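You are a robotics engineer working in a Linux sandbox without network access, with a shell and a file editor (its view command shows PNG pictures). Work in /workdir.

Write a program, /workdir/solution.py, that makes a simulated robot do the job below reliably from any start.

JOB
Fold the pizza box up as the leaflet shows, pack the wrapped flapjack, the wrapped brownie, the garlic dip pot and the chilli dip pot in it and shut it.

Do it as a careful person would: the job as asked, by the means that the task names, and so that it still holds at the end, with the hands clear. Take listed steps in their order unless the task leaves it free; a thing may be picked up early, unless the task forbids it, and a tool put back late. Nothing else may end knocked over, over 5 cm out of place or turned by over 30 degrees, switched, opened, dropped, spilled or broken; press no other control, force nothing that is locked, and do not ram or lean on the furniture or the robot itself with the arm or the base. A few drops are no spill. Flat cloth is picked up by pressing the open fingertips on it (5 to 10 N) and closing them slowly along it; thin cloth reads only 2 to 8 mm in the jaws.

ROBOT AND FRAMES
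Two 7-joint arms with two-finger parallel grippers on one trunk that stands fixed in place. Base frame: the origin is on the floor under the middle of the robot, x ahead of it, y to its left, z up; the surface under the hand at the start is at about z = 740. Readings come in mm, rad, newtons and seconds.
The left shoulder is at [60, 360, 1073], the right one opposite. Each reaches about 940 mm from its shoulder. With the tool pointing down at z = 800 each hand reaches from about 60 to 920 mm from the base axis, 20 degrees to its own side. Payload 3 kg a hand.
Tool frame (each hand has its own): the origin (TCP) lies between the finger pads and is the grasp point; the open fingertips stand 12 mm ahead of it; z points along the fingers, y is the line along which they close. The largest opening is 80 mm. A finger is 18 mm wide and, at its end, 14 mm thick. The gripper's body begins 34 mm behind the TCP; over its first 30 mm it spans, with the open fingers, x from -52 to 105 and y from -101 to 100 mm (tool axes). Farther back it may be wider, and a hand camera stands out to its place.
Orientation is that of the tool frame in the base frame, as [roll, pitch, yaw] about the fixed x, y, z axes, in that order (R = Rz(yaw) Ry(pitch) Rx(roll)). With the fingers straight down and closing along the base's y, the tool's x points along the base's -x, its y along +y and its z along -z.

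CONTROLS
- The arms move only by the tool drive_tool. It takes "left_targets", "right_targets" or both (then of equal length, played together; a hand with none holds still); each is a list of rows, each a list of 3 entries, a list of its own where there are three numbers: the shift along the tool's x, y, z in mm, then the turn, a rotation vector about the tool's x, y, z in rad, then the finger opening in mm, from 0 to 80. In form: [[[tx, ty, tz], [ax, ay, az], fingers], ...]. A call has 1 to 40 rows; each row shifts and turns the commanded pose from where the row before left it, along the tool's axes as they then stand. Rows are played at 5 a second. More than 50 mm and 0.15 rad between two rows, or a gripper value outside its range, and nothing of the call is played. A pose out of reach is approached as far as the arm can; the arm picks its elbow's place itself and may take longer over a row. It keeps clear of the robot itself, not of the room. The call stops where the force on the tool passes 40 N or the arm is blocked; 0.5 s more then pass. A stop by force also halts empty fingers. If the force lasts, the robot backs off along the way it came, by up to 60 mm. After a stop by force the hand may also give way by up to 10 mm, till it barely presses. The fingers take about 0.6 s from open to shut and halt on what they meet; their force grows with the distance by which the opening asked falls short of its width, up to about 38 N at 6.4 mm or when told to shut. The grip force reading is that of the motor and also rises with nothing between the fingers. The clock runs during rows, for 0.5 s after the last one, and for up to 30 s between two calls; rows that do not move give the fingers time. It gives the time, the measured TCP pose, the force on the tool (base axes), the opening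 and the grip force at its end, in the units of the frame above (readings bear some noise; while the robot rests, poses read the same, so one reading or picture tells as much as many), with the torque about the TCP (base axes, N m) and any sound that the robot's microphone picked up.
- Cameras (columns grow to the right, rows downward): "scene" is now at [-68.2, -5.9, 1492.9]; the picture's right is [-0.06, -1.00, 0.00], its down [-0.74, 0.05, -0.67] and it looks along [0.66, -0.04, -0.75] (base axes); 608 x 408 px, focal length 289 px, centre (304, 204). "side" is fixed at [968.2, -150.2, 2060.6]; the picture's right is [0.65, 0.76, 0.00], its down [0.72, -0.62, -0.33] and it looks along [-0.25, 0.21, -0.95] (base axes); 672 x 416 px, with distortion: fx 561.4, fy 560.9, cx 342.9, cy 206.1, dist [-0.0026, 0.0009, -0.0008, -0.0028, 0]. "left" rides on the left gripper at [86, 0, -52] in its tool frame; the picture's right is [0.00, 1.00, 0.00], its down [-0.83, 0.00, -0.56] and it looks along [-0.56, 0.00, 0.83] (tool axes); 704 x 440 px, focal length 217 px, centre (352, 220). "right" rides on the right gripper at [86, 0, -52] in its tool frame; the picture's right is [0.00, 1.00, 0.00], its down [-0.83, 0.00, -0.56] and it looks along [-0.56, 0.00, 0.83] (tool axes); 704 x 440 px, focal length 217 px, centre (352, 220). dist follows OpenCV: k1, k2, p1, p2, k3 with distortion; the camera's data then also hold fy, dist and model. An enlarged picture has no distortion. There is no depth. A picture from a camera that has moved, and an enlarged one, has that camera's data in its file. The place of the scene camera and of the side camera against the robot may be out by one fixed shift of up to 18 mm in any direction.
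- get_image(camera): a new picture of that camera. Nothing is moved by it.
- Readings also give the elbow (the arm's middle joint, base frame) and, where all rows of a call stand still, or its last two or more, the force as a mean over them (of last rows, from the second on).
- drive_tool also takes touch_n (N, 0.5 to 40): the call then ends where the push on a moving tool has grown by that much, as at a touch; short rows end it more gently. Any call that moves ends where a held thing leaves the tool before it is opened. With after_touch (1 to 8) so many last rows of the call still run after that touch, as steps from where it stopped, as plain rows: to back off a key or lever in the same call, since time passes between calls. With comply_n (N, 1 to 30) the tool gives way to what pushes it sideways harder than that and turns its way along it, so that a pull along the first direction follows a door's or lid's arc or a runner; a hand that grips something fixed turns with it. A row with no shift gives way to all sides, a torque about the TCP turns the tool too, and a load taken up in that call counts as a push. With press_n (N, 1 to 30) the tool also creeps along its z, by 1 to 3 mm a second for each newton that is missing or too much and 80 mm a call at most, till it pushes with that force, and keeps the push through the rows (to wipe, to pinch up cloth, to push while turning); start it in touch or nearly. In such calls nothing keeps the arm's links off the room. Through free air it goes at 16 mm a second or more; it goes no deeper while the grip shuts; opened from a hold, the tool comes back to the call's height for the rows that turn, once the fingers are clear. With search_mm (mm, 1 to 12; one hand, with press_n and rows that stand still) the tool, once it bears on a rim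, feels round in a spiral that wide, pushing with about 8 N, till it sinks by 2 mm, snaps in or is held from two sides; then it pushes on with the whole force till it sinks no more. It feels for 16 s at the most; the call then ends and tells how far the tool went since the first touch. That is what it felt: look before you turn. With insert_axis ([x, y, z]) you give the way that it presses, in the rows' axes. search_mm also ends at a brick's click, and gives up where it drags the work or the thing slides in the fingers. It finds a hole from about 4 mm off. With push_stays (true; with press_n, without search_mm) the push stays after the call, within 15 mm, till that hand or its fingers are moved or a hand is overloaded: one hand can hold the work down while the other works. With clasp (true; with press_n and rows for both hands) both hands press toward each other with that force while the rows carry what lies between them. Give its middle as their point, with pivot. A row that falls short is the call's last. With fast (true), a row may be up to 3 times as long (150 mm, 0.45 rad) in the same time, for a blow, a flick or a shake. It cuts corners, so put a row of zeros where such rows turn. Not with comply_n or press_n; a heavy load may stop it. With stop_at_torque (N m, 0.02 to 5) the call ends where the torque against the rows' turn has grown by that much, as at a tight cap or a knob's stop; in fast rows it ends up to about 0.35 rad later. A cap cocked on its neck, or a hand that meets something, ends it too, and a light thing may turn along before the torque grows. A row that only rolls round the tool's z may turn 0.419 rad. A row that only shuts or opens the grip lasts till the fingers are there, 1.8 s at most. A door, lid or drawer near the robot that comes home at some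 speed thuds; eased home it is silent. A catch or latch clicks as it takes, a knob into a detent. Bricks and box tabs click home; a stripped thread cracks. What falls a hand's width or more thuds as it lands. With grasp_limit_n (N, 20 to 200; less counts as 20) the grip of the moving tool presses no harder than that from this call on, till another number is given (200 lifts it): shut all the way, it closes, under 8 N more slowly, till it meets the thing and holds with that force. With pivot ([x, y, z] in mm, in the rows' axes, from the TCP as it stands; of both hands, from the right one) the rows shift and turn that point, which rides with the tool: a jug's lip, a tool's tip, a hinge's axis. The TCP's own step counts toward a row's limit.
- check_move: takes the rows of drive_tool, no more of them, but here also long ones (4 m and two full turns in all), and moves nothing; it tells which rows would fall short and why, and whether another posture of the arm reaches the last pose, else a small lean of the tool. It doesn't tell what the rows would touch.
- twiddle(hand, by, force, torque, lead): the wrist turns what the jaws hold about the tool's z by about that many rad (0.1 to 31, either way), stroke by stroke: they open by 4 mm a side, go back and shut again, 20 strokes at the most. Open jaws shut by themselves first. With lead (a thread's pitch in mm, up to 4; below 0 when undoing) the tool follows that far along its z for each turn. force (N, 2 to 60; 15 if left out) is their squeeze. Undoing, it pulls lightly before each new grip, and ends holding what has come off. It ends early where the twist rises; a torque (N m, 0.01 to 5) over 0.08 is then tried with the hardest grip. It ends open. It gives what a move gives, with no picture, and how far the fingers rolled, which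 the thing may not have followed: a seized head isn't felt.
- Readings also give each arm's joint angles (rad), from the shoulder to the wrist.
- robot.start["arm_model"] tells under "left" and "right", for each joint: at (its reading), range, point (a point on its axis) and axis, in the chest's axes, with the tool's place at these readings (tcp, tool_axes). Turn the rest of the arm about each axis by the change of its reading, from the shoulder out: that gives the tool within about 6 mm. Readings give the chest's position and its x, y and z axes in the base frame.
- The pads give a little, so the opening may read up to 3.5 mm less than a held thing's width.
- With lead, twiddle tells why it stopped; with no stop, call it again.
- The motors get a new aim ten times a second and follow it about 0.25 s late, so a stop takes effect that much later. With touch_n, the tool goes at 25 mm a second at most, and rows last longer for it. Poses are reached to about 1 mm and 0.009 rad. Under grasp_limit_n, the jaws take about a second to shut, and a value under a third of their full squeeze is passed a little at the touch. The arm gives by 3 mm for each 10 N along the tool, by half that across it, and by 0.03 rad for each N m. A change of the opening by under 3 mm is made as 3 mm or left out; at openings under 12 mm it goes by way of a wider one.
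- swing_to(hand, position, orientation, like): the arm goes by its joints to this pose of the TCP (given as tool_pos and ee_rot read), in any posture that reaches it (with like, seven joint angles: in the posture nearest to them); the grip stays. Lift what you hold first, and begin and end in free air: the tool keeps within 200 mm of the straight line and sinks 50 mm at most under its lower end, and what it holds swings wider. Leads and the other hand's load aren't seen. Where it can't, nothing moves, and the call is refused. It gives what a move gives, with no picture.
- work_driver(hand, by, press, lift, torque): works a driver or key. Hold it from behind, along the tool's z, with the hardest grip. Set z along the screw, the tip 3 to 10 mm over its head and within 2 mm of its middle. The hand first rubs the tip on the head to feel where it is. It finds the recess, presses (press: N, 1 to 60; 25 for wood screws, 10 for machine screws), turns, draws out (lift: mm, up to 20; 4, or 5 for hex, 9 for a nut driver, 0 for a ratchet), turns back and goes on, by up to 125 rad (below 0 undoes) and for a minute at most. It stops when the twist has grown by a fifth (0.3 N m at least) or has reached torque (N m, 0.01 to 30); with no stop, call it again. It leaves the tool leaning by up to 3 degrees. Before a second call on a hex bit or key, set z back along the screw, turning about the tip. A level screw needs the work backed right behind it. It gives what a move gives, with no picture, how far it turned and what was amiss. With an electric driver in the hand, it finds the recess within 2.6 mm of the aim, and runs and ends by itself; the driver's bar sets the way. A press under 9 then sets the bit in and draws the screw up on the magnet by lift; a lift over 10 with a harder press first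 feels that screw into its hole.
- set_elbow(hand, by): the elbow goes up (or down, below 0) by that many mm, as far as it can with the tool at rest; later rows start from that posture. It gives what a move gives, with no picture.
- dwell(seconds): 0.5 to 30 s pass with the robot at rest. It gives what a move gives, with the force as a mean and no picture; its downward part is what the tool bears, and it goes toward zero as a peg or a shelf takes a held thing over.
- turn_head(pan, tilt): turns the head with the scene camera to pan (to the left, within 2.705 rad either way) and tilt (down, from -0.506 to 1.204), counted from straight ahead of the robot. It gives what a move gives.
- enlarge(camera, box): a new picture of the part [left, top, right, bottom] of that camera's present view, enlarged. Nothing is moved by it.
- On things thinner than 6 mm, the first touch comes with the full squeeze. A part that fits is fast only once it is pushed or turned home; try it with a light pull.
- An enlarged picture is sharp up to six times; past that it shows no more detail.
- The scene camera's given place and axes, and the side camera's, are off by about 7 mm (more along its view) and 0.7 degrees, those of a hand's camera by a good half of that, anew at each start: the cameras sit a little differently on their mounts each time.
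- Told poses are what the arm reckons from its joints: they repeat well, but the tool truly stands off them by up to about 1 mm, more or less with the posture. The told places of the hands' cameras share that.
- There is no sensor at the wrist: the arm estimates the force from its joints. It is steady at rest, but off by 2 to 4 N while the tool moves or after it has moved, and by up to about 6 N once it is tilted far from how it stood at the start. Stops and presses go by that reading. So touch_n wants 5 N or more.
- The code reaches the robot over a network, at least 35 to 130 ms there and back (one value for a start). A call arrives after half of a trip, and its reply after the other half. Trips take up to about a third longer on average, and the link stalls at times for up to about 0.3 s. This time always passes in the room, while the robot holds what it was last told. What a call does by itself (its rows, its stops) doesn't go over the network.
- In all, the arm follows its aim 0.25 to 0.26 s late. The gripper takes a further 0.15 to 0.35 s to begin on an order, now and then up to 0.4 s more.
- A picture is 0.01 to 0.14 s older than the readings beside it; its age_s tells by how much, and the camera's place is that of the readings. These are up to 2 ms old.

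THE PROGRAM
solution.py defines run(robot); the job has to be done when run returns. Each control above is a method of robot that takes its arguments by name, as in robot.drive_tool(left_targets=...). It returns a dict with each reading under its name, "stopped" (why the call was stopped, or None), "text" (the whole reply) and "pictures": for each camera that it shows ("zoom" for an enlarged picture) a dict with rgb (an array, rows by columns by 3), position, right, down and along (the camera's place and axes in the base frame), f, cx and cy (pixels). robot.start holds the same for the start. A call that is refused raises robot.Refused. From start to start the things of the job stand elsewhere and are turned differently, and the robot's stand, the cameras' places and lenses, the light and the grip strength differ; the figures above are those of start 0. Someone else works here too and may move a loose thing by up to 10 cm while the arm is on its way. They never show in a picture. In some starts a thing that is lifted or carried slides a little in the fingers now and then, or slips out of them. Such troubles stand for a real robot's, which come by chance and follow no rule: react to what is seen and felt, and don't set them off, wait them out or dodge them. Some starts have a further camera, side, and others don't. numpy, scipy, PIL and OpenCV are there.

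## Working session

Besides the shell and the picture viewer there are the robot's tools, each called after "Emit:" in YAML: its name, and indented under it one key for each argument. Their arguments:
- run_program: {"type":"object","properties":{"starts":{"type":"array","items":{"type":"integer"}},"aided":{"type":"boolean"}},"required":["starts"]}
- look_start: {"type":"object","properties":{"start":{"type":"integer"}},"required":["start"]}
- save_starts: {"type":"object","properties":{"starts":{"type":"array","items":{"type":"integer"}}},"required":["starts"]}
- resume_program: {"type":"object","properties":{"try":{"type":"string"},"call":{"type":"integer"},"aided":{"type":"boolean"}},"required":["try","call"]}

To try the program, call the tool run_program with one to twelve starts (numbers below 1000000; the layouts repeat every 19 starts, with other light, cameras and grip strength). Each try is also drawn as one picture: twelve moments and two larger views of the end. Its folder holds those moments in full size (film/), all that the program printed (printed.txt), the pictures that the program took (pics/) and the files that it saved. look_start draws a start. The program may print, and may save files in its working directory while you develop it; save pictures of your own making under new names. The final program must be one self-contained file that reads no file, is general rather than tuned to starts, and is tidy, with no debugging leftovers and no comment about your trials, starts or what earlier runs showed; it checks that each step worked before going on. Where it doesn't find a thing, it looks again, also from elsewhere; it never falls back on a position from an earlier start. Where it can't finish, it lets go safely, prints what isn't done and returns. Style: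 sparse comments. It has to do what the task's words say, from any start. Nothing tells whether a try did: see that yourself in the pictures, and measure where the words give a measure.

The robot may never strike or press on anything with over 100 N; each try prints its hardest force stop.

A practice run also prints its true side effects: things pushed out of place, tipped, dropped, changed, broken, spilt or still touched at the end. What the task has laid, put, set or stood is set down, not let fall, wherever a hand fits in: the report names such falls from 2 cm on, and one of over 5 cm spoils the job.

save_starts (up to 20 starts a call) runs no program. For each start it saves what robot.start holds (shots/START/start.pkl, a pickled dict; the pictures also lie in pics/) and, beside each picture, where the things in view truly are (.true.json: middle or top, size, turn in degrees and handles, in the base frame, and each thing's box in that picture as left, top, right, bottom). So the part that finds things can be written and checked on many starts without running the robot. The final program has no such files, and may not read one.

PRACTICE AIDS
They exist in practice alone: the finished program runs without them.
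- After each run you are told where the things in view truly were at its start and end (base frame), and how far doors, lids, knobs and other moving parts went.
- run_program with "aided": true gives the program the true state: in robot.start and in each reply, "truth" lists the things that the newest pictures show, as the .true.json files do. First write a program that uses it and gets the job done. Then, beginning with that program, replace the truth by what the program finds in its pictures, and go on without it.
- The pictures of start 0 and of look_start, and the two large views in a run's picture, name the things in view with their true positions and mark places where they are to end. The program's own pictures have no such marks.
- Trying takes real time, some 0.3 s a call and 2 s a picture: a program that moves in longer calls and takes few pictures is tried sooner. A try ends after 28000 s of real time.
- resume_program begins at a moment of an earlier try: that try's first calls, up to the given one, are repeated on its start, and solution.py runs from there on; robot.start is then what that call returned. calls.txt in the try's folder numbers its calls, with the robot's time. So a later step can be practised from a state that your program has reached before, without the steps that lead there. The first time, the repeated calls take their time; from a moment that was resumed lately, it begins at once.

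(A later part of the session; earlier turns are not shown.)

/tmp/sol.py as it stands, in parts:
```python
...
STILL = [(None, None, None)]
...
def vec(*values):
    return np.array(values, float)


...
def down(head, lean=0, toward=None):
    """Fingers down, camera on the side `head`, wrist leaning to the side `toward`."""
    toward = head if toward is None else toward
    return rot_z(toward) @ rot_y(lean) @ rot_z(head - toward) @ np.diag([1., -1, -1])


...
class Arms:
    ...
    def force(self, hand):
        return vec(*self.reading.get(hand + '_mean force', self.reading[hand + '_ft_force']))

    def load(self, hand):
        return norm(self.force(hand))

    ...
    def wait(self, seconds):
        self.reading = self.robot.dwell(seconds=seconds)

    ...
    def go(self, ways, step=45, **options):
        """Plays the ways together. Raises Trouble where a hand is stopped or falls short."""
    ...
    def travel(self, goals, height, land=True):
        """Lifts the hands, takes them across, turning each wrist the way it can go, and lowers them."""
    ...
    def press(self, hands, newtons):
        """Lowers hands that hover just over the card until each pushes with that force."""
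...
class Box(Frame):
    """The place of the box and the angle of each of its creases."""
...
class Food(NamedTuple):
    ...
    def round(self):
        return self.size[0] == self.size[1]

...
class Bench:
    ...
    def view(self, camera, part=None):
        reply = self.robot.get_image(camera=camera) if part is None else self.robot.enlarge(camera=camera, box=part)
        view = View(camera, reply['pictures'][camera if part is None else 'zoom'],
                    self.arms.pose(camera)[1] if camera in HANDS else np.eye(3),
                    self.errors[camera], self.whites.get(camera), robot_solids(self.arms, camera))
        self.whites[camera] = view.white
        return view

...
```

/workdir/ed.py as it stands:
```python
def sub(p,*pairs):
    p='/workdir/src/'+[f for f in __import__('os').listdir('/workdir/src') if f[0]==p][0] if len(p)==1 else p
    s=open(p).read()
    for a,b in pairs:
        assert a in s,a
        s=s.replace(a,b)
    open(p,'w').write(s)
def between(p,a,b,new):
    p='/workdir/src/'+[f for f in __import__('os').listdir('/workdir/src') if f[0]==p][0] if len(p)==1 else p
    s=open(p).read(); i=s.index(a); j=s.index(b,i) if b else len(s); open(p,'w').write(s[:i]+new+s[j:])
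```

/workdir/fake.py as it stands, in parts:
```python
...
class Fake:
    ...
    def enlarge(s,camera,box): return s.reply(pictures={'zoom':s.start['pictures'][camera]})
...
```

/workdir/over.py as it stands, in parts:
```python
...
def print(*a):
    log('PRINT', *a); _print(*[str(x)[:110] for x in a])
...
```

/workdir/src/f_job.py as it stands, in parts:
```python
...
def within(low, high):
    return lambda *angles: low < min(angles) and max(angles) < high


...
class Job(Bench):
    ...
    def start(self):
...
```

View /workdir/runs/074_start54/film.png

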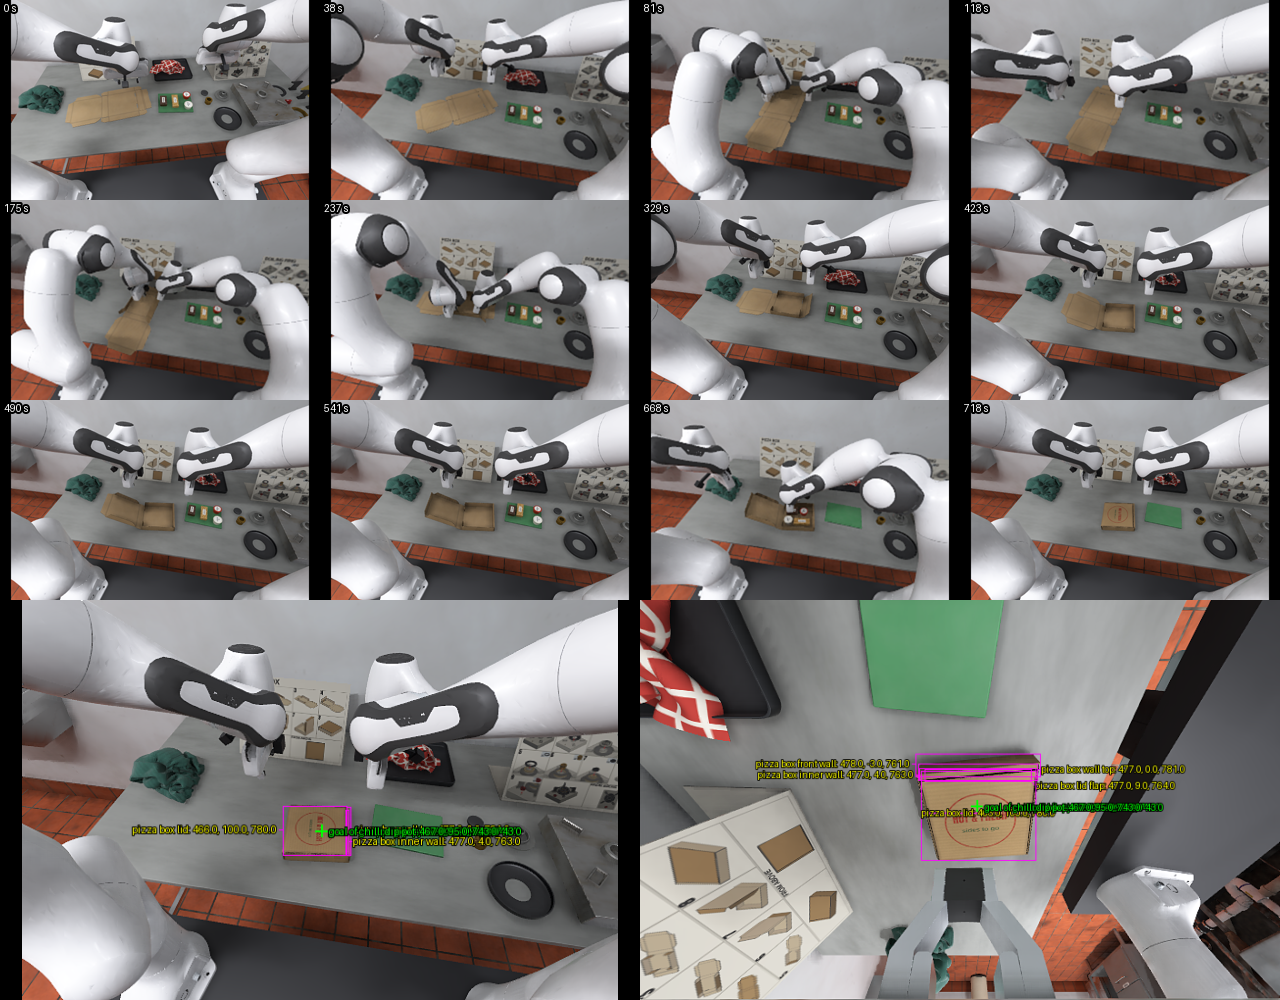

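```bash
cd /workdir && python3 -c "
from ed import *
sub('f',(\"['flap'], within(50, 100)\",\"['flap'], within(45, 100)\"))"; ls runs | grep -E "06[0-9]_start(0|19)$"; ls runs/068_start0/pics | head -40; ./S 068_start0 | head -30; ./S 069_start0 | head -30
```

```text
062_start0
064_start0
065_start0
066_start0
067_start0
068_start0
069_start0
032_zoom.json
032_zoom.png
040_zoom.json
040_zoom.png
043_left.json
043_left.png
044_zoom.json
044_zoom.png
050_left.json
050_left.png
051_right.json
051_right.png
054_left.json
054_left.png
055_right.json
055_right.png
057_left.json
057_left.png
058_right.json
058_right.png
059_scene.json
059_scene.png
060_zoom.json
060_zoom.png
--- runs/068_start0
 == calibrate [677.2 192. -5.9] err [0.2 0. 0.1] [0.93, 0.94, 0.91, 0.93, 1.0, 0.98] {'scene': array([4.1, 3.8, -0.2, 0.5, -0. , -0.3]), 'left': array([-0.5, -3.8, 0.4, -
END 83.0 cpu 2 {'box': array([677., 192., 741., -6., 0.]), 'wrapped flapjack': array([617., -159., 761., -167., 0.]), 'wrapped brownie': array([634., -234., 763., -167., 
--- runs/069_start0
 == calibrate [675.9 190.1 -6.] err [-0.1 0.1 0.] [0.9, 0.89, 0.89, 0.98, 1.0, 0.91] {'scene': array([4.8, -11.4, 10.6, 1.3, 0.4, 0.1]), 'left': array([-1.1, -3.6, -0.4, 
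 == glance @14 err [-0.1 0.1 0.] [0.79] 
[23 35] uncover:866<start:1302 l[-29 359 16]F[-1 -1 10]o39 (rF[-3 -2 19]) STOP stopped in row 4 (right hand): the force on the tool passed its limit at 40 N (the readings
 ## uncover raised Trouble stopped in row 4 (right hand): the force on the tool passed its limit at 40 N (the readings are from after the stop); the commanded pose is now
 == calibrate [679.3 190.1 -6.9] err [-0.7 0.1 0.1] [0.9, 0.9, 0.89, 0.96, 1.0, 0.98] {'scene': array([1.8, -19.3, 17.6, 1.7, 0.6, 0.4]), 'left': array([-0.6, -3.5, -0.1,
 == glance @39 err [-0.7 0.1 0.1] [0.78] 
[48 81] uncover:867<start:1302 l[-35 382 15]F[0 1 5]o9g33 STOP stopped in row 10 (right hand): the force on the tool passed its limit at 42 N (the readings are fro ['stop
 ## uncover raised Trouble stopped in row 10 (right hand): the force on the tool passed its limit at 42 N (the readings are from after the stop); the commanded pose is no
 == calibrate [683.8 207.6 -7.2] err [-0.2 -0.4 -0.2] [0.92, 0.91, 0.9, 0.97, 1.0, 0.99] {'scene': array([1.8, -4. , 0.9, 0.9, -0.1, -0.1]), 'left': array([-0.8, -3.4, -0
 == glance @64 err [-0.2 -0.4 -0.2] [0.78] 
[73 125] uncover:867<start:1302 l[-30 367 14]F[-1 0 5]o10g36 STOP stopped in row 6 (right hand): the force on the tool passed its limit at 40 N (the readings are from ['s
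 ## uncover raised Trouble stopped in row 6 (right hand): the force on the tool passed its limit at 40 N (the readings are from after the stop); the commanded pose is now
 == calibrate [688.1 214.5 -8.4] err [0.1 -0.5 -0.4] [0.92, 0.93, 0.91, 0.96, 1.0, 1.0] {'scene': array([1.5, -0.3, -1.9, 0.8, -0.2, -0.2]), 'left': array([-0.6, -3.4, 0.
 == glance @89 err [0.1 -0.5 -0.4] [0.79] 
[99 171] uncover:867<start:1302 l[-35 362 14]F[-1 -1 4]o11g37 STOP stopped in row 3 (right hand): the force on the tool passed its limit at 40 N (the readings are from ['
 ## uncover raised Trouble stopped in row 3 (right hand): the force on the tool passed its limit at 40 N (the readings are from after the stop); the commanded pose is now
 == food @104 wrapped flapjack [618.4 -159.5 750. 15.] err [1.4 -0.5 2.] [0.58, 0.94]
 == food @105 wrapped brownie [633. -233.3 750. 15.] err [-1. 0.7 2.] [0.96]
 == food @106 garlic dip pot [637.5 -70. 750. 0.] err [-2.5 1. -13.] [0.92]
 == food @107 chilli dip pot [557.5 -90. 750. 0.] err [-0.5 -1. -13.] [0.96]
 == survey @112 [690.9 217.3 -8.7] err [-0.1 -0.7 0.3] [1.0] 
#### first side eased @112 t=190.9
 == move to [590 190 85] margin [-254.8] -> [36.] edge 344.0
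 == glance @115 err [-0.1 -0.7 0.3] [0.93] 
[120 207] lead:828<slide:839 l[-161 101 4]F[-4 1 5]o0g28 r[-46 -166 4]F[-1 -1 3]o0 STOP stopped in row 24 (right hand): the force on the tool passed its limit at 48 N (th
PRINT moving the box: stopped in row 24 (right hand): the force on the tool passed its limit at 48 N (the readings are from after the stop); the commanded pose is now the
 == survey @126 [649.9 176.7 32.9] err [-0.1 -0.3 -0.1] [0.93] 
 == move to [590 190 85] margin [-88.5] -> [36.] edge 344.0
 == glance @129 err [-0.1 -0.3 -0.1] [0.93] 
```

View /workdir/start0/pics/000_side.png

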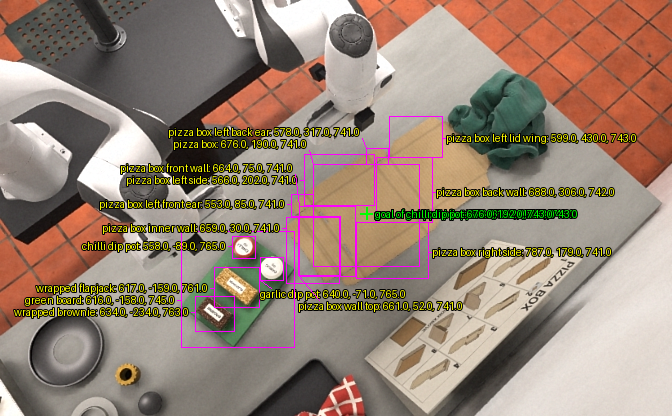

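```bash
cd /workdir && ls runs/069_start0/pics runs/067_start0/pics | grep png | tr '\n' ' '; python3 - <<'E'
from PIL import Image
import glob
fs=['runs/068_start0/pics/'+f for f in ('032_zoom.png','040_zoom.png','044_zoom.png','060_zoom.png')]
ims=[Image.open(f).convert('RGB') for f in fs]
print([i.size for i in ims])
M=Image.new('RGB',(1400,1000))
for k,i in enumerate(ims):
    i.thumbnail((700,500)); M.paste(i,(k%2*700,k//2*500))
M.save('v/a.png')
E
cat x4.py | head -60
```

```text
025_left.png 026_zoom.png 028_left.png 029_zoom.png 031_left.png 032_zoom.png 035_left.png 036_zoom.png 000_left.png 000_right.png 000_scene.png 000_side.png 003_left.png 004_right.png 007_left.png 008_right.png 010_left.png 011_right.png 012_scene.png 014_right.png 015_left.png 033_left.png 034_right.png 037_left.png 038_right.png 040_left.png 041_right.png 042_scene.png 044_right.png 045_left.png 064_left.png 065_right.png 068_left.png 069_right.png 071_left.png 072_right.png 073_scene.png 075_right.png 076_left.png 094_left.png 095_right.png 097_left.png 098_right.png 101_left.png 102_right.png 103_scene.png 105_right.png 106_left.png 122_zoom.png 124_right.png 125_zoom.png 126_zoom.png 127_zoom.png 131_left.png 132_right.png 133_scene.png 135_left.png 136_right.png 147_left.png 148_right.png 149_scene.png 151_left.png 152_right.png 160_left.png 161_right.png 162_scene.png 164_left.png 165_right.png 166_scene.png 168_left.png 169_right.png 170_scene.png 172_left.png 173_right.png 174_scene.png [(672, 416), (672, 416), (672, 416), (672, 416)]
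def _run(robot):
    j = Job(robot); arms = j.arms; j.box = Box((675.9, 190.1, -6), {})
    j.errors['left'] = vec(-1, -3.6, -.5, -.1, -.1, -.4)
    arms.grip['right'] = 0
    line = j.box.sub(-20, 0, 90)
    def at(x, z, o=80): return line((x, 0, z), down(0, 20, 180), o)
    def snap(): robot.enlarge(camera='side', box=[410, 60, 550, 170])
    try:
        arms.go({'left': [at(300, 100), at(362, 100)]})
        for z in (60, 40, 25, 15, 9):
            arms.go({'left': [at(362, z)] + STILL * 2}, step=6)
            if arms.force('left')[2] > 10: break
        snap()
        arms.go({'left': [at(362, z, o) for o in (70, 60, 50, 40, 30, 20, 10, 0)] + STILL * 2})
        for x in (372, 382, 392, 402):
            arms.go({'left': [at(x, z + 4, 0)] + STILL * 2}, step=3)
        snap()
        arms.go({'left': [at(x, z + 4, 50)] + STILL * 2 + [at(x - 20, 60, 50), at(x - 40, 120, 50), at(300, 120, 50)]}, step=10)
        j.view('left'); snap()
    except Trouble as t: print(t)
    j.let_go()
    cover = covered(j.calibrate(), j.box); log(len(cover), j.box.local(cover).min(0) if len(cover) else '')
    snap()
```

View /workdir/v/a.png

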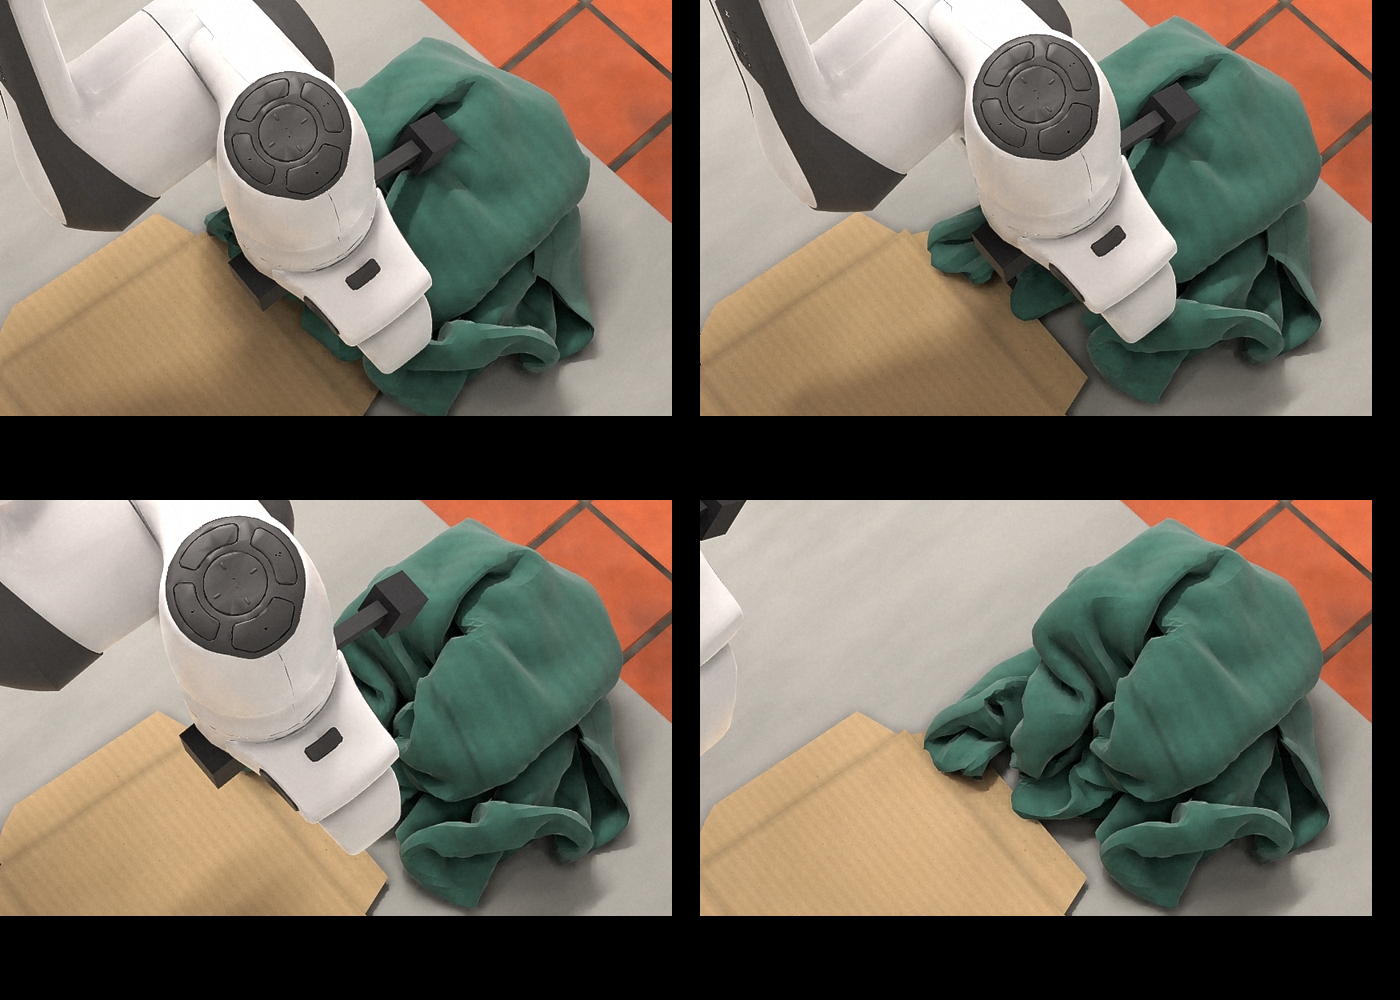

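```bash
cd /workdir && cat > x5.py <<'E'
def _run(robot):
    j = Job(robot); arms = j.arms; j.box = Box((675.9, 190.1, -6), {})
    j.errors['left'] = vec(-1, -3.6, -.5, -.1, -.1, -.4)
    robot.enlarge(camera='side', box=[410, 60, 550, 170])
    arms.travel({'left': j.box((-20, 230, 70), down(270, 20, 270), 80)}, 200)
    j.view('left')
    arms.travel({'left': j.box((-150, 335, 50), down(180, 20, 180), 80)}, 200)
    j.view('left')
    arms.travel({'left': j.box((-20, 290, 150), down(270, 10, 270), 80)}, 200)
    j.view('left')
E
./build dev extra=x5.py
```

```text
(no output)
```

Emit:
run_program:
  starts: [0]
  aided: true

```text
start 0: the program ran to its end; ended at 15 s after 7 calls; force stops 0; side effects: none; picture: runs/075_start0/film.png
truly, at the start (base frame, mm): pizza box middle [676.0, 190.0, 741.0], turned -6.0 degrees; wrapped flapjack middle [617.0, -159.0, 761.0], turned -167.0 degrees; pizza box inside top [676.0, 192.0, 743.0], turned -6.0 degrees; wrapped brownie middle [634.0, -234.0, 763.0], turned -167.0 degrees; garlic dip pot middle [640.0, -71.0, 765.0], turned -167.0 degrees; chilli dip pot middle [558.0, -89.0, 765.0], turned -167.0 degrees; green board middle [616.0, -158.0, 745.0], turned -167.0 degrees; pizza box left side middle [566.0, 202.0, 741.0], turned to 0.0 degrees (shut 90.0, open 0.0); pizza box left back ear middle [578.0, 317.0, 741.0], turned to 0.0 degrees (shut 90.0, open 0.0); pizza box inner wall middle [659.0, 30.0, 741.0], turned to 0.0 degrees (shut 90.0, open 0.0); pizza box left front ear middle [553.0, 85.0, 741.0], turned to -0.0 degrees (shut 90.0, open 0.0); pizza box back wall middle [688.0, 306.0, 742.0], turned to 0.2 degrees (shut 90.0, open 0.0); pizza box wall top middle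 [661.0, 52.0, 741.0], turned to 0.0 degrees (shut 90.0, open 0.0); pizza box front wall middle [664.0, 75.0, 741.0], turned to -0.0 degrees (shut 90.0, open 0.0); pizza box left lid wing middle [599.0, 430.0, 743.0], turned to -0.0 degrees (shut 90.0, open 0.0); pizza box right side middle [787.0, 179.0, 741.0], turned to 0.0 degrees (shut 90.0, open 0.0)
truly, at the end (base frame, mm): pizza box middle [676.0, 190.0, 741.0], turned -6.0 degrees; wrapped flapjack middle [617.0, -159.0, 761.0], turned -167.0 degrees; pizza box inside top [676.0, 192.0, 743.0], turned -6.0 degrees; wrapped brownie middle [634.0, -234.0, 763.0], turned -167.0 degrees; garlic dip pot middle [640.0, -71.0, 765.0], turned -167.0 degrees; chilli dip pot middle [558.0, -89.0, 765.0], turned -167.0 degrees; pizza box lid flap middle [712.0, 522.0, 744.0], turned to 0.0 degrees (shut 90.0, open 0.0); pizza box lid middle [700.0, 416.0, 743.0], turned to 0.4 degrees (shut 90.0, open 0.0); green t-shirt middle [729.0, 617.0, 786.0], its own corners (two of the hem, then the upper outer ends) [[686.0, 518.0, 741.0], [704.0, 549.0, 741.0], [771.0, 519.0, 772.0], [753.0, 520.0, 746.0]], the middle of its top edge [750.0, 676.0, 818.0], 13% lying open; pizza box left lid wing middle [599.0, 430.0, 743.0], turned to -0.0 degrees (shut 90.0, open 0.0); pizza box right lid wing middle [802.0, 408.0, 743.0], turned to -0.0 degrees (shut 90.0, open 0.0); pizza box back wall middle [688.0, 306.0, 742.0], turned to 0.2 degrees (shut 90.0, open 0.0); green board middle [616.0, -158.0, 745.0], turned -167.0 degrees; pizza box left back ear middle [578.0, 317.0, 741.0], turned to 0.0 degrees (shut 90.0, open 0.0); pizza box right back ear middle [799.0, 293.0, 742.0], turned to 0.0 degrees (shut 90.0, open 0.0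); pizza box inner wall middle [659.0, 30.0, 741.0], turned to 0.0 degrees (shut 90.0, open 0.0)
truly, parts that move: pizza box left side turns from 90 (shut) to 0 (open) degrees: 0 at the start, 0 to 0 on the way, 0 at the end; pizza box left back ear turns from 90 (shut) to 0 (open) degrees: 0 at the start, 0 to 0 on the way, 0 at the end; pizza box inner wall turns from 90 (shut) to 0 (open) degrees: 0 at the start, 0 to 0 on the way, 0 at the end; pizza box left front ear turns from 90 (shut) to 0 (open) degrees: -0 at the start, -0 to -0 on the way, -0 at the end; pizza box back wall turns from 90 (shut) to 0 (open) degrees: 0.2 at the start, 0.2 to 0.2 on the way, 0.2 at the end; pizza box wall top turns from 90 (shut) to 0 (open) degrees: 0 at the start, 0 to 0 on the way, 0 at the end; pizza box front wall turns from 90 (shut) to 0 (open) degrees: -0 at the start, -0 to -0 on the way, -0 at the end; pizza box left lid wing turns from 90 (shut) to 0 (open) degrees: -0 at the start, -0 to -0 on the way, -0 at the end
```

```bash
cd /workdir; python3 - <<'E'
from PIL import Image
import glob
fs=sorted(f for f in glob.glob('runs/075_start0/pics/*.png') if '000_' not in f)
print(fs)
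ims=[Image.open(f).convert('RGB') for f in fs]
M=Image.new('RGB',(1400,900))
for k,i in enumerate(ims):
    if k: i=i.crop((176,70,528,290)).resize((704,440),Image.LANCZOS)
    M.paste(i,(k%2*700,k//2*450))
M.save('v/a.png')
E
```

```text
['runs/075_start0/pics/001_zoom.png', 'runs/075_start0/pics/003_left.png', 'runs/075_start0/pics/006_left.png', 'runs/075_start0/pics/008_left.png']
```

View /workdir/v/a.png

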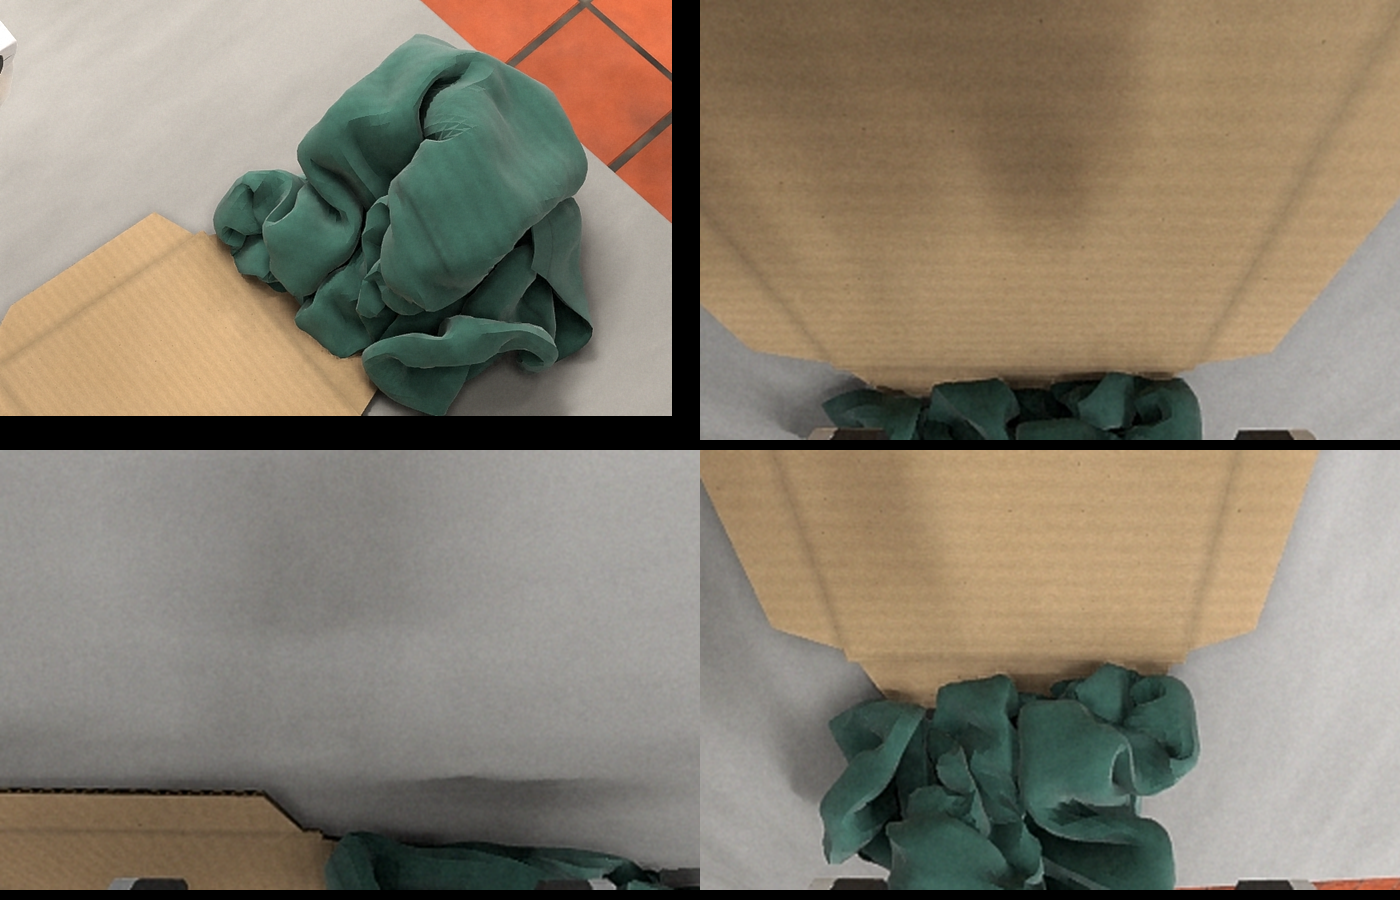

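```bash
cd /workdir && cat > x5.py <<'E'
def _run(robot):
    j = Job(robot); arms = j.arms; j.box = Box((675.9, 190.1, -6), {})
    j.errors['left'] = vec(-1, -3.6, -.5, -.1, -.1, -.4)
    def snap(): robot.enlarge(camera='side', box=[410, 60, 550, 170])
    line = j.box.sub(-45, 0, 90)
    def at(x, z, o=80): return line((x, 0, z), down(0, 20, 180), o)
    arms.travel({'right': j.box((-50, -50, 10), down(250), 0), 'left': at(340, 100)}, 130)
    arms.press(['right'], 20)
    try:
        for z in (60, 40, 25, 18, 14, 11, 9):
            arms.go({'left': [at(340, z)] + STILL * 2}, step=6)
            if arms.force('left')[2] > 7: break
        arms.go({'left': [at(340, z, o) for o in (70, 60, 50, 40, 30, 20, 10, 0)] + STILL * 2})
        snap()
        for x in range(348, 410, 8):
            arms.go({'left': [at(x, z + 4, 0)] + STILL * 3}, step=3)
            if x in (372, 404): snap()
    except Trouble as t: print(t)
    snap()
E
./build dev extra=x5.py
```

```text
(no output)
```

Emit:
run_program:
  starts: [0]
  aided: true

```text
start 0: the program ran to its end; ended at 38 s after 22 calls; force stops 1, the hardest at 50 N; side effects: pizza box is still touched; staff tee is still touched; picture: runs/076_start0/film.png
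truly, at the start (base frame, mm): pizza box middle [676.0, 190.0, 741.0], turned -6.0 degrees; wrapped flapjack middle [617.0, -159.0, 761.0], turned -167.0 degrees; pizza box inside top [676.0, 192.0, 743.0], turned -6.0 degrees; wrapped brownie middle [634.0, -234.0, 763.0], turned -167.0 degrees; garlic dip pot middle [640.0, -71.0, 765.0], turned -167.0 degrees; chilli dip pot middle [558.0, -89.0, 765.0], turned -167.0 degrees; green board middle [616.0, -158.0, 745.0], turned -167.0 degrees; pizza box left side middle [566.0, 202.0, 741.0], turned to 0.0 degrees (shut 90.0, open 0.0); pizza box left back ear middle [578.0, 317.0, 741.0], turned to 0.0 degrees (shut 90.0, open 0.0); pizza box inner wall middle [659.0, 30.0, 741.0], turned to 0.0 degrees (shut 90.0, open 0.0); pizza box left front ear middle [553.0, 85.0, 741.0], turned to -0.0 degrees (shut 90.0, open 0.0); pizza box back wall middle [688.0, 306.0, 742.0], turned to 0.2 degrees (shut 90.0, open 0.0); pizza box wall top middle [661.0, 52.0, 741.0], turned to 0.0 degrees (shut 90.0, open 0.0); pizza box front wall middle [664.0, 75.0, 741.0], turned to -0.0 degrees (shut 90.0, open 0.0); pizza box left lid wing middle [599.0, 430.0, 743.0], turned to -0.0 degrees (shut 90.0, open 0.0); pizza box right side middle [787.0, 179.0, 741.0], turned to 0.0 degrees (shut 90.0, open 0.0)
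truly, at the end (base frame, mm): pizza box middle [680.0, 220.0, 741.0], turned -9.0 degrees; wrapped flapjack middle [617.0, -159.0, 761.0], turned -167.0 degrees; pizza box inside top [681.0, 222.0, 743.0], turned -9.0 degrees; wrapped brownie middle [634.0, -234.0, 763.0], turned -167.0 degrees; garlic dip pot middle [640.0, -71.0, 765.0], turned -167.0 degrees; chilli dip pot middle [558.0, -89.0, 765.0], turned -167.0 degrees; pizza box front wall middle [662.0, 105.0, 742.0], turned to 0.7 degrees (shut 90.0, open 0.0); pizza box lid flap middle [732.0, 550.0, 744.0], turned to -1.7 degrees (shut 90.0, open 0.0); pizza box left front ear middle [553.0, 121.0, 742.0], turned to 0.6 degrees (shut 90.0, open 0.0); pizza box wall top middle [659.0, 83.0, 742.0], turned to -0.0 degrees (shut 90.0, open 0.0); pizza box inner wall middle [655.0, 60.0, 742.0], turned to -0.0 degrees (shut 90.0, open 0.0); pizza box left side middle [571.0, 237.0, 742.0], turned to 0.4 degrees (shut 90.0, open 0.0); green t-shirt middle [742.0, 650.0, 782.0], its own corners (two of the hem, then the upper outer ends) [[682.0, 563.0, 742.0], [714.0, 584.0, 741.0], [784.0, 538.0, 773.0], [759.0, 539.0, 750.0]], the middle of its top edge [778.0, 718.0, 800.0], 13% lying open; pizza box left lid wing middle [615.0, 463.0, 743.0], turned to -0.0 degrees (shut 90.0, open 0.0); pizza box lid middle [716.0, 445.0, 743.0], turned to 0.4 degrees (shut 90.0, open 0.0); pizza box right front ear middle [772.0, 87.0, 742.0], turned to 0.5 degrees (shut 90.0, open 0.0)
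truly, parts that move: pizza box left side turns from 90 (shut) to 0 (open) degrees: 0 at the start, 0 to 0.4 on the way, 0.4 at the end; pizza box left back ear turns from 90 (shut) to 0 (open) degrees: 0 at the start, 0 to 0 on the way, 0 at the end; pizza box inner wall turns from 90 (shut) to 0 (open) degrees: 0 at the start, 0 to 0 on the way, -0 at the end; pizza box left front ear turns from 90 (shut) to 0 (open) degrees: -0 at the start, -0 to 0.6 on the way, 0.6 at the end; pizza box back wall turns from 90 (shut) to 0 (open) degrees: 0.2 at the start, 0.2 to 0.2 on the way, 0.2 at the end; pizza box wall top turns from 90 (shut) to 0 (open) degrees: 0 at the start, 0 to 0 on the way, -0 at the end; pizza box front wall turns from 90 (shut) to 0 (open) degrees: -0 at the start, -0 to 0.8 on the way, 0.7 at the end; pizza box left lid wing turns from 90 (shut) to 0 (open) degrees: -0 at the start, -0 to -0 on the way, -0 at the end
stopped in row 3 (right hand): the force on the tool passed its limit at 50 N (the readings are from after the
```

```bash
cd /workdir; W=150 ./R 076_start0 '^\[' END | cut -c1-150; cat > zz.py <<'E'
from PIL import Image
import glob,sys
fs=sorted(f for f in glob.glob(f'runs/{sys.argv[1]}*/pics/*.png') if '000_' not in f and (len(sys.argv)<3 or sys.argv[2] in f))[-6:]
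print([f.split('/')[-1] for f in fs])
ims=[Image.open(f).convert('RGB') for f in fs]
M=Image.new('RGB',(1344,416*((len(ims)+1)//2)))
for k,i in enumerate(ims):
    i.thumbnail((672,416)); M.paste(i,(k%2*672,k//2*416))
M.thumbnail((1200,1100)); M.save('v/a.png')
E
python3 zz.py 076
```

```text
[1 4] travel:196 l[-45 340 99]F[-2 0 1]o80 r[-50 -50 9]F[-1 0 1]o0g29 
[2 7] press:217 r[-50 -50 4]F[-2 -2 10]o0g29 
[3 8] press:223 r[-50 -49 3]F[-4 -3 16]o0g28 
[4 9] press:223 r[-50 -49 3]F[-6 -5 20]o0g29 
[5 12] l[-46 339 59]F[-1 0 2]o80 (rF[-6 -5 20]) 
[6 14] l[-45 339 40]F[1 0 3]o80 (rF[-6 -5 20]) 
[7 15] l[-46 339 25]F[1 1 3]o80 (rF[-6 -5 20]) 
[8 17] l[-45 339 18]F[-1 0 3]o80 (rF[-6 -4 20]) 
[9 18] l[-45 339 14]F[0 1 4]o80 (rF[-6 -4 20]) 
[10 19] l[-45 339 11]F[0 1 2]o80 (rF[-5 -4 20]) 
[11 21] l[-45 339 10]F[-1 -1 5]o80 (rF[-5 -4 20]) 
[12 25] l[-45 340 11]F[-2 0 6]o8g30 (rF[-4 -3 19]) box=[680 189 741 -8 0]
[14 27] l[-45 345 12]F[1 -4 3]o8g29 (rF[-3 -2 18]) 
[15 29] l[-45 353 13]F[-1 -5 3]o8g28 (rF[-1 0 17]) box=[680 193 741 -9 0] Fl=-1.6
[16 31] l[-44 360 13]F[-4 -8 0]o8g28 (rF[-1 1 17]) box=[680 200 741 -9 0]
[17 32] l[-44 370 13]F[0 -5 1]o8g28 (rF[-1 3 16]) box=[680 203 741 -9 0]
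[19 34] l[-44 376 13]F[0 -7 1]o8g28 (rF[-1 4 16]) box=[680 207 741 -9 0]
[20 36] l[-44 383 13]F[0 -8 3]o8g28 (rF[0 5 15]) box=[680 213 741 -9 0] Fl=-4.0
[21 38] l[-44 387 13]F[-1 0 2]o8g28 STOP stopped in row 3 (right hand): the force on the tool passed its limit at 50 N (the readings are from ['stoppe
PRINT stopped in row 3 (right hand): the force on the tool passed its limit at 50 N (the readings are from after the stop); the commanded pose is now 
END 37.6 cpu 0 {'box': array([680., 220., 741., -9., 0.]), 'wrapped flapjack': array([617., -159., 761., -167., 0.]), 'wrapped brownie': array([634., 
['017_zoom.png', '023_zoom.png', '028_zoom.png']
```

View /workdir/v/a.png

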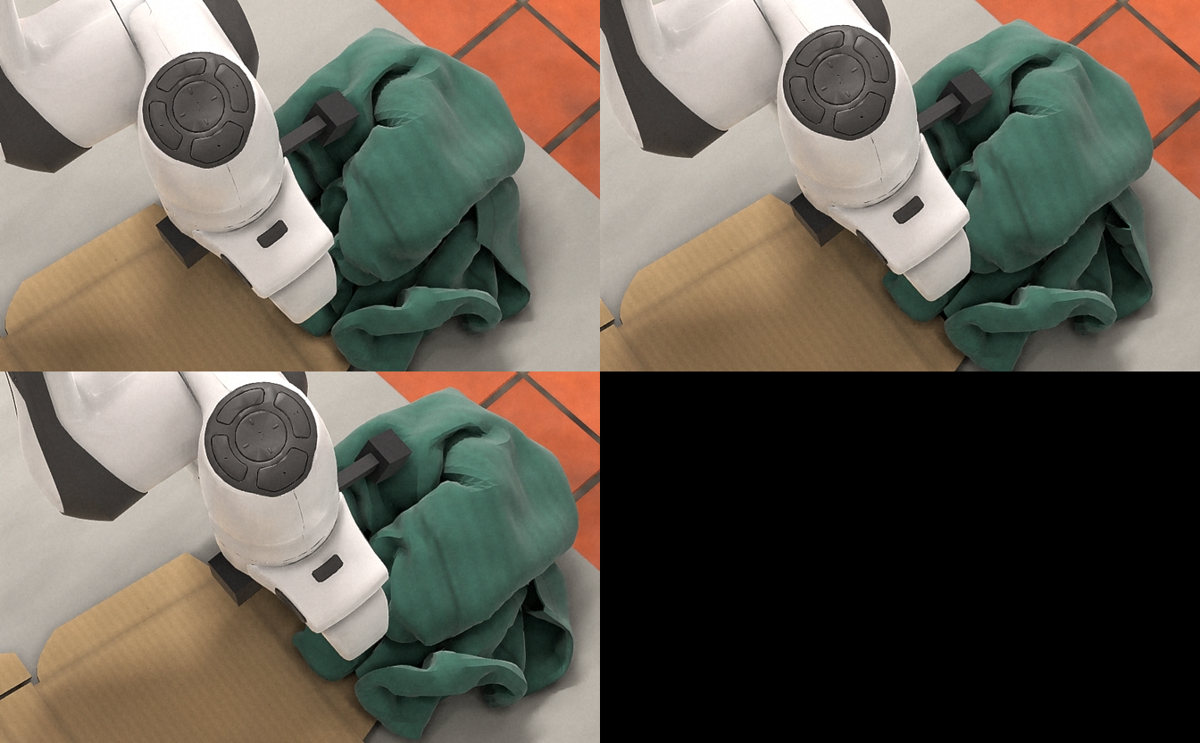

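```bash
cd /workdir; cat > x5.py <<'E'
def _run(robot):
    j = Job(robot); arms = j.arms; j.box = Box((675.9, 190.1, -6), {})
    def snap(): robot.enlarge(camera='side', box=[410, 60, 550, 170])
    line = j.box.sub(-45, 0, 90)
    def at(x, z, o=80): return line((x, 0, z), down(0, 20, 180), o)
    arms.travel({'right': j.box((-45, -120, 11), down(270, 18, 90), 0), 'left': at(340, 100)}, 130)
    arms.press(['right'], 25)
    try:
        arms.go({'left': [at(340, 11)] + STILL}, step=15)
        arms.go({'left': [at(340, 11, o) for o in (60, 40, 20, 0)] + STILL * 2})
        for x in range(346, 400, 5):
            arms.go({'left': [at(x, 13, 0)] + STILL * 2}, step=3)
            if arms.load('left') > 21:
                for _ in range(3): arms.wait(2)
                if arms.load('left') > 21: break
    except Trouble as t: print(t)
    snap()
E
./build dev extra=x5.py
```

```text
(no output)
```

Emit:
run_program:
  starts: [0]
  aided: true

```text
start 0: the program ran to its end; ended at 35 s after 17 calls; force stops 0; side effects: pizza box front is still touched; staff tee is still touched; picture: runs/077_start0/film.png
truly, at the start (base frame, mm): pizza box middle [676.0, 190.0, 741.0], turned -6.0 degrees; wrapped flapjack middle [617.0, -159.0, 761.0], turned -167.0 degrees; pizza box inside top [676.0, 192.0, 743.0], turned -6.0 degrees; wrapped brownie middle [634.0, -234.0, 763.0], turned -167.0 degrees; garlic dip pot middle [640.0, -71.0, 765.0], turned -167.0 degrees; chilli dip pot middle [558.0, -89.0, 765.0], turned -167.0 degrees; green board middle [616.0, -158.0, 745.0], turned -167.0 degrees; pizza box left side middle [566.0, 202.0, 741.0], turned to 0.0 degrees (shut 90.0, open 0.0); pizza box left back ear middle [578.0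, 317.0, 741.0], turned to 0.0 degrees (shut 90.0, open 0.0); pizza box inner wall middle [659.0, 30.0, 741.0], turned to 0.0 degrees (shut 90.0, open 0.0); pizza box left front ear middle [553.0, 85.0, 741.0], turned to -0.0 degrees (shut 90.0, open 0.0); pizza box back wall middle [688.0, 306.0, 742.0], turned to 0.2 degrees (shut 90.0, open 0.0); pizza box wall top middle [661.0, 52.0, 741.0], turned to 0.0 degrees (shut 90.0, open 0.0); pizza box front wall middle [664.0, 75.0, 741.0], turned to -0.0 degrees (shut 90.0, open 0.0); pizza box left lid wing middle [599.0, 430.0, 743.0], turned to -0.0 degrees (shut 90.0, open 0.0); pizza box right side middle [787.0, 179.0, 741.0], turned to 0.0 degrees (shut 90.0, open 0.0)
truly, at the end (base frame, mm): pizza box middle [682.0, 214.0, 743.0], turned -9.0 degrees; wrapped flapjack middle [617.0, -159.0, 761.0], turned -167.0 degrees; pizza box inside top [682.0, 216.0, 744.0], turned -9.0 degrees; wrapped brownie middle [634.0, -234.0, 763.0], turned -167.0 degrees; garlic dip pot middle [640.0, -71.0, 765.0], turned -167.0 degrees; chilli dip pot middle [558.0, -89.0, 765.0], turned -167.0 degrees; pizza box wall top middle [660.0, 77.0, 742.0], turned to 1.4 degrees (shut 90.0, open 0.0); pizza box front wall middle [663.0, 99.0, 741.0], turned to 0.7 degrees (shut 90.0, open 0.0); pizza box inner wall middle [656.0, 55.0, 742.0], turned to -0.0 degrees (shut 90.0, open 0.0); pizza box lid flap middle [735.0, 544.0, 744.0], turned to -4.3 degrees (shut 90.0, open 0.0); pizza box left front ear middle [554.0, 116.0, 742.0], turned to 1.1 degrees (shut 90.0, open 0.0); green t-shirt middle [739.0, 644.0, 782.0], its own corners (two of the hem, then the upper outer ends) [[682.0, 557.0, 741.0], [716.0, 576.0, 741.0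], [783.0, 534.0, 774.0], [770.0, 536.0, 749.0]], the middle of its top edge [770.0, 712.0, 801.0], 13% lying open; pizza box left lid wing middle [617.0, 457.0, 745.0], turned to -0.0 degrees (shut 90.0, open 0.0); pizza box lid middle [718.0, 439.0, 745.0], turned to -0.7 degrees (shut 90.0, open 0.0); pizza box right front ear middle [773.0, 81.0, 742.0], turned to 0.8 degrees (shut 90.0, open 0.0); pizza box left side middle [572.0, 232.0, 743.0], turned to 0.3 degrees (shut 90.0, open 0.0)
truly, parts that move: pizza box left side turns from 90 (shut) to 0 (open) degrees: 0 at the start, 0 to 0.3 on the way, 0.3 at the end; pizza box left back ear turns from 90 (shut) to 0 (open) degrees: 0 at the start, 0 to 0 on the way, 0 at the end; pizza box inner wall turns from 90 (shut) to 0 (open) degrees: 0 at the start, 0 to 0 on the way, -0 at the end; pizza box left front ear turns from 90 (shut) to 0 (open) degrees: -0 at the start, -0 to 1.1 on the way, 1.1 at the end; pizza box back wall turns from 90 (shut) to 0 (open) degrees: 0.2 at the start, 0.2 to 0.2 on the way, 0.2 at the end; pizza box wall top turns from 90 (shut) to 0 (open) degrees: 0 at the start, 0 to 1.6 on the way, 1.4 at the end; pizza box front wall turns from 90 (shut) to 0 (open) degrees: -0 at the start, -0 to 0.7 on the way, 0.7 at the end; pizza box left lid wing turns from 90 (shut) to 0 (open) degrees: -0 at the start, -0 to -0 on the way, -0 at the end
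```

```bash
cd /workdir; W=150 ./R 077_start0 '^\[' END | cut -c1-130
```

```text
[1 4] travel:196 l[-45 340 100]F[-2 0 2]o80 r[-45 -120 11]F[-1 0 0]o0g29 
[2 7] press:217 r[-44 -119 6]F[-4 -5 16]o0g28 
[3 8] press:223 r[-44 -119 6]F[-6 -6 24]o0g29 box=[677 192 742 -6 0]
[4 10] l[-45 339 11]F[1 0 4]o80 (rF[-6 -6 24]) 
[5 19] l[-45 340 13]F[-1 1 3]o8g26 (rF[-5 -5 23]) box=[681 191 742 -8 0]
[6 21] l[-45 343 14]F[-2 -4 4]o8g26 (rF[-3 -3 21]) 
[7 22] l[-45 346 14]F[-1 -6 3]o8g26 (rF[-3 -3 21]) 
[8 24] l[-44 350 14]F[-2 -9 5]o8g26 (rF[-2 0 20]) 
[9 25] l[-43 354 14]F[-1 -11 6]o8g25 (rF[-1 2 19]) box=[683 192 742 -8 0] Fl=-1.8
[10 27] l[-43 360 14]F[0 -9 6]o8g25 (rF[0 4 18]) box=[682 199 742 -8 0]
[11 28] l[-43 362 14]F[-1 -13 5]o8g26 (rF[0 5 18]) 
[12 30] l[-42 365 13]F[-3 -16 4]o8g25 (rF[1 8 16]) Fl=-3.7
[13 31] l[-43 374 14]F[-2 -10 5]o8g25 (rF[1 8 17]) box=[681 212 742 -9 1] Top=1.6 Fl=-1.7
[14 32] l[-43 376 14]F[-2 -16 3]o8g25 (rF[1 8 17]) 
[15 34] l[-42 379 13]F[-2 -18 6]o8g26 (rF[2 10 16]) Fl=-3.8
[16 35] l[-42 383 12]F[2 -20 5]o8g25 (rF[2 12 15]) box=[682 214 743 -9 1]
END 35.3 cpu 0 {'box': array([682., 214., 743., -9., 1.]), 'wrapped flapjack': array([617., -159., 761., -167., 0.]), 'wrapped bro
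```

Emit:
save_starts:
  starts: [19,38,57,76,95]

```text
shots/19: start.pkl, pics/000_scene.true.json, pics/000_right.true.json, pics/000_left.true.json, pics/000_side.true.json
shots/38: start.pkl, pics/000_scene.true.json, pics/000_right.true.json, pics/000_left.true.json, pics/000_side.true.json
shots/57: start.pkl, pics/000_scene.true.json, pics/000_right.true.json, pics/000_left.true.json, pics/000_side.true.json
shots/76: start.pkl, pics/000_scene.true.json, pics/000_right.true.json, pics/000_left.true.json, pics/000_side.true.json
shots/95: start.pkl, pics/000_scene.true.json, pics/000_right.true.json, pics/000_left.true.json, pics/000_side.true.json
```

```bash
cd /workdir && python3 - <<'E'
import pickle,json
for s in (0,19,38,57,76,95):
    r=pickle.load(open(f'shots/{s}/start.pkl','rb'))
    T=json.load(open(f'shots/{s}/pics/000_scene.true.json'))
    T=T if isinstance(T,list) else list(T.values())[0]
    print(s,r['left_tool_pos'],r['right_tool_pos'],list(r['pictures']),round(float(r['pictures']['scene']['rgb'].mean()),2),r['pictures']['scene']['f'],r['pictures']['scene']['position'],[(t['name'],t.get('centre'),t.get('yaw')) for t in T if t['name'] in('pizza box','green t-shirt')])
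E
```

```text
Traceback (most recent call last):
  File "<stdin>", line 6, in <module>
TypeError: 'float' object is not iterable
```

```bash
cd /workdir && python3 - <<'E'
import pickle,json
for s in (0,19,38,57,76,95):
    r=pickle.load(open(f'shots/{s}/start.pkl','rb'))
    T=json.load(open(f'shots/{s}/pics/000_scene.true.json'))
    T=[v for v in T.values() if isinstance(v,list)][0]
    print(s,r['left_tool_pos'],r['right_tool_pos'],list(r['pictures']),r['pictures']['scene']['f'],r['pictures']['scene']['position'],[(t['name'],t.get('centre'),t.get('yaw')) for t in T if t['name'] in('pizza box','green t-shirt')])
E
```

```text
0 [573.1, 223.5, 1042.4] [536.6, -164.9, 977.4] ['scene', 'right', 'left', 'side'] 288.8 [ -68.2   -5.9 1492.9] [('pizza box', [676.0, 190.0, 741.0], -6.0)]
19 [628.0, 264.0, 1028.4] [511.2, -212.7, 1038.4] ['scene', 'right', 'left', 'side'] 258.1 [ -66.9   -3.1 1494.5] [('pizza box', [676.0, 190.0, 741.0], -6.0)]
38 [559.7, 206.9, 1059.8] [473.5, -235.6, 997.6] ['scene', 'right', 'left', 'side'] 254.2 [-6.6800e+01 -6.0000e-01  1.4948e+03] [('pizza box', [676.0, 190.0, 741.0], -6.0)]
57 [452.7, 241.7, 1080.5] [593.6, -186.8, 1004.9] ['scene', 'right', 'left', 'side'] 246.0 [ -65.6    5.4 1496.6] [('pizza box', [676.0, 190.0, 741.0], -6.0)]
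76 [542.7, 283.8, 1021.3] [618.3, -264.0, 974.4] ['scene', 'right', 'left', 'side'] 294.9 [ -67.3    8.4 1494.5] [('pizza box', [676.0, 190.0, 741.0], -6.0)]
95 [517.5, 224.7, 1022.6] [607.9, -206.3, 1013.0] ['scene', 'right', 'left', 'side'] 276.3 [ -66.2   10.5 1496.3] [('pizza box', [676.0, 190.0, 741.0], -6.0)]
```

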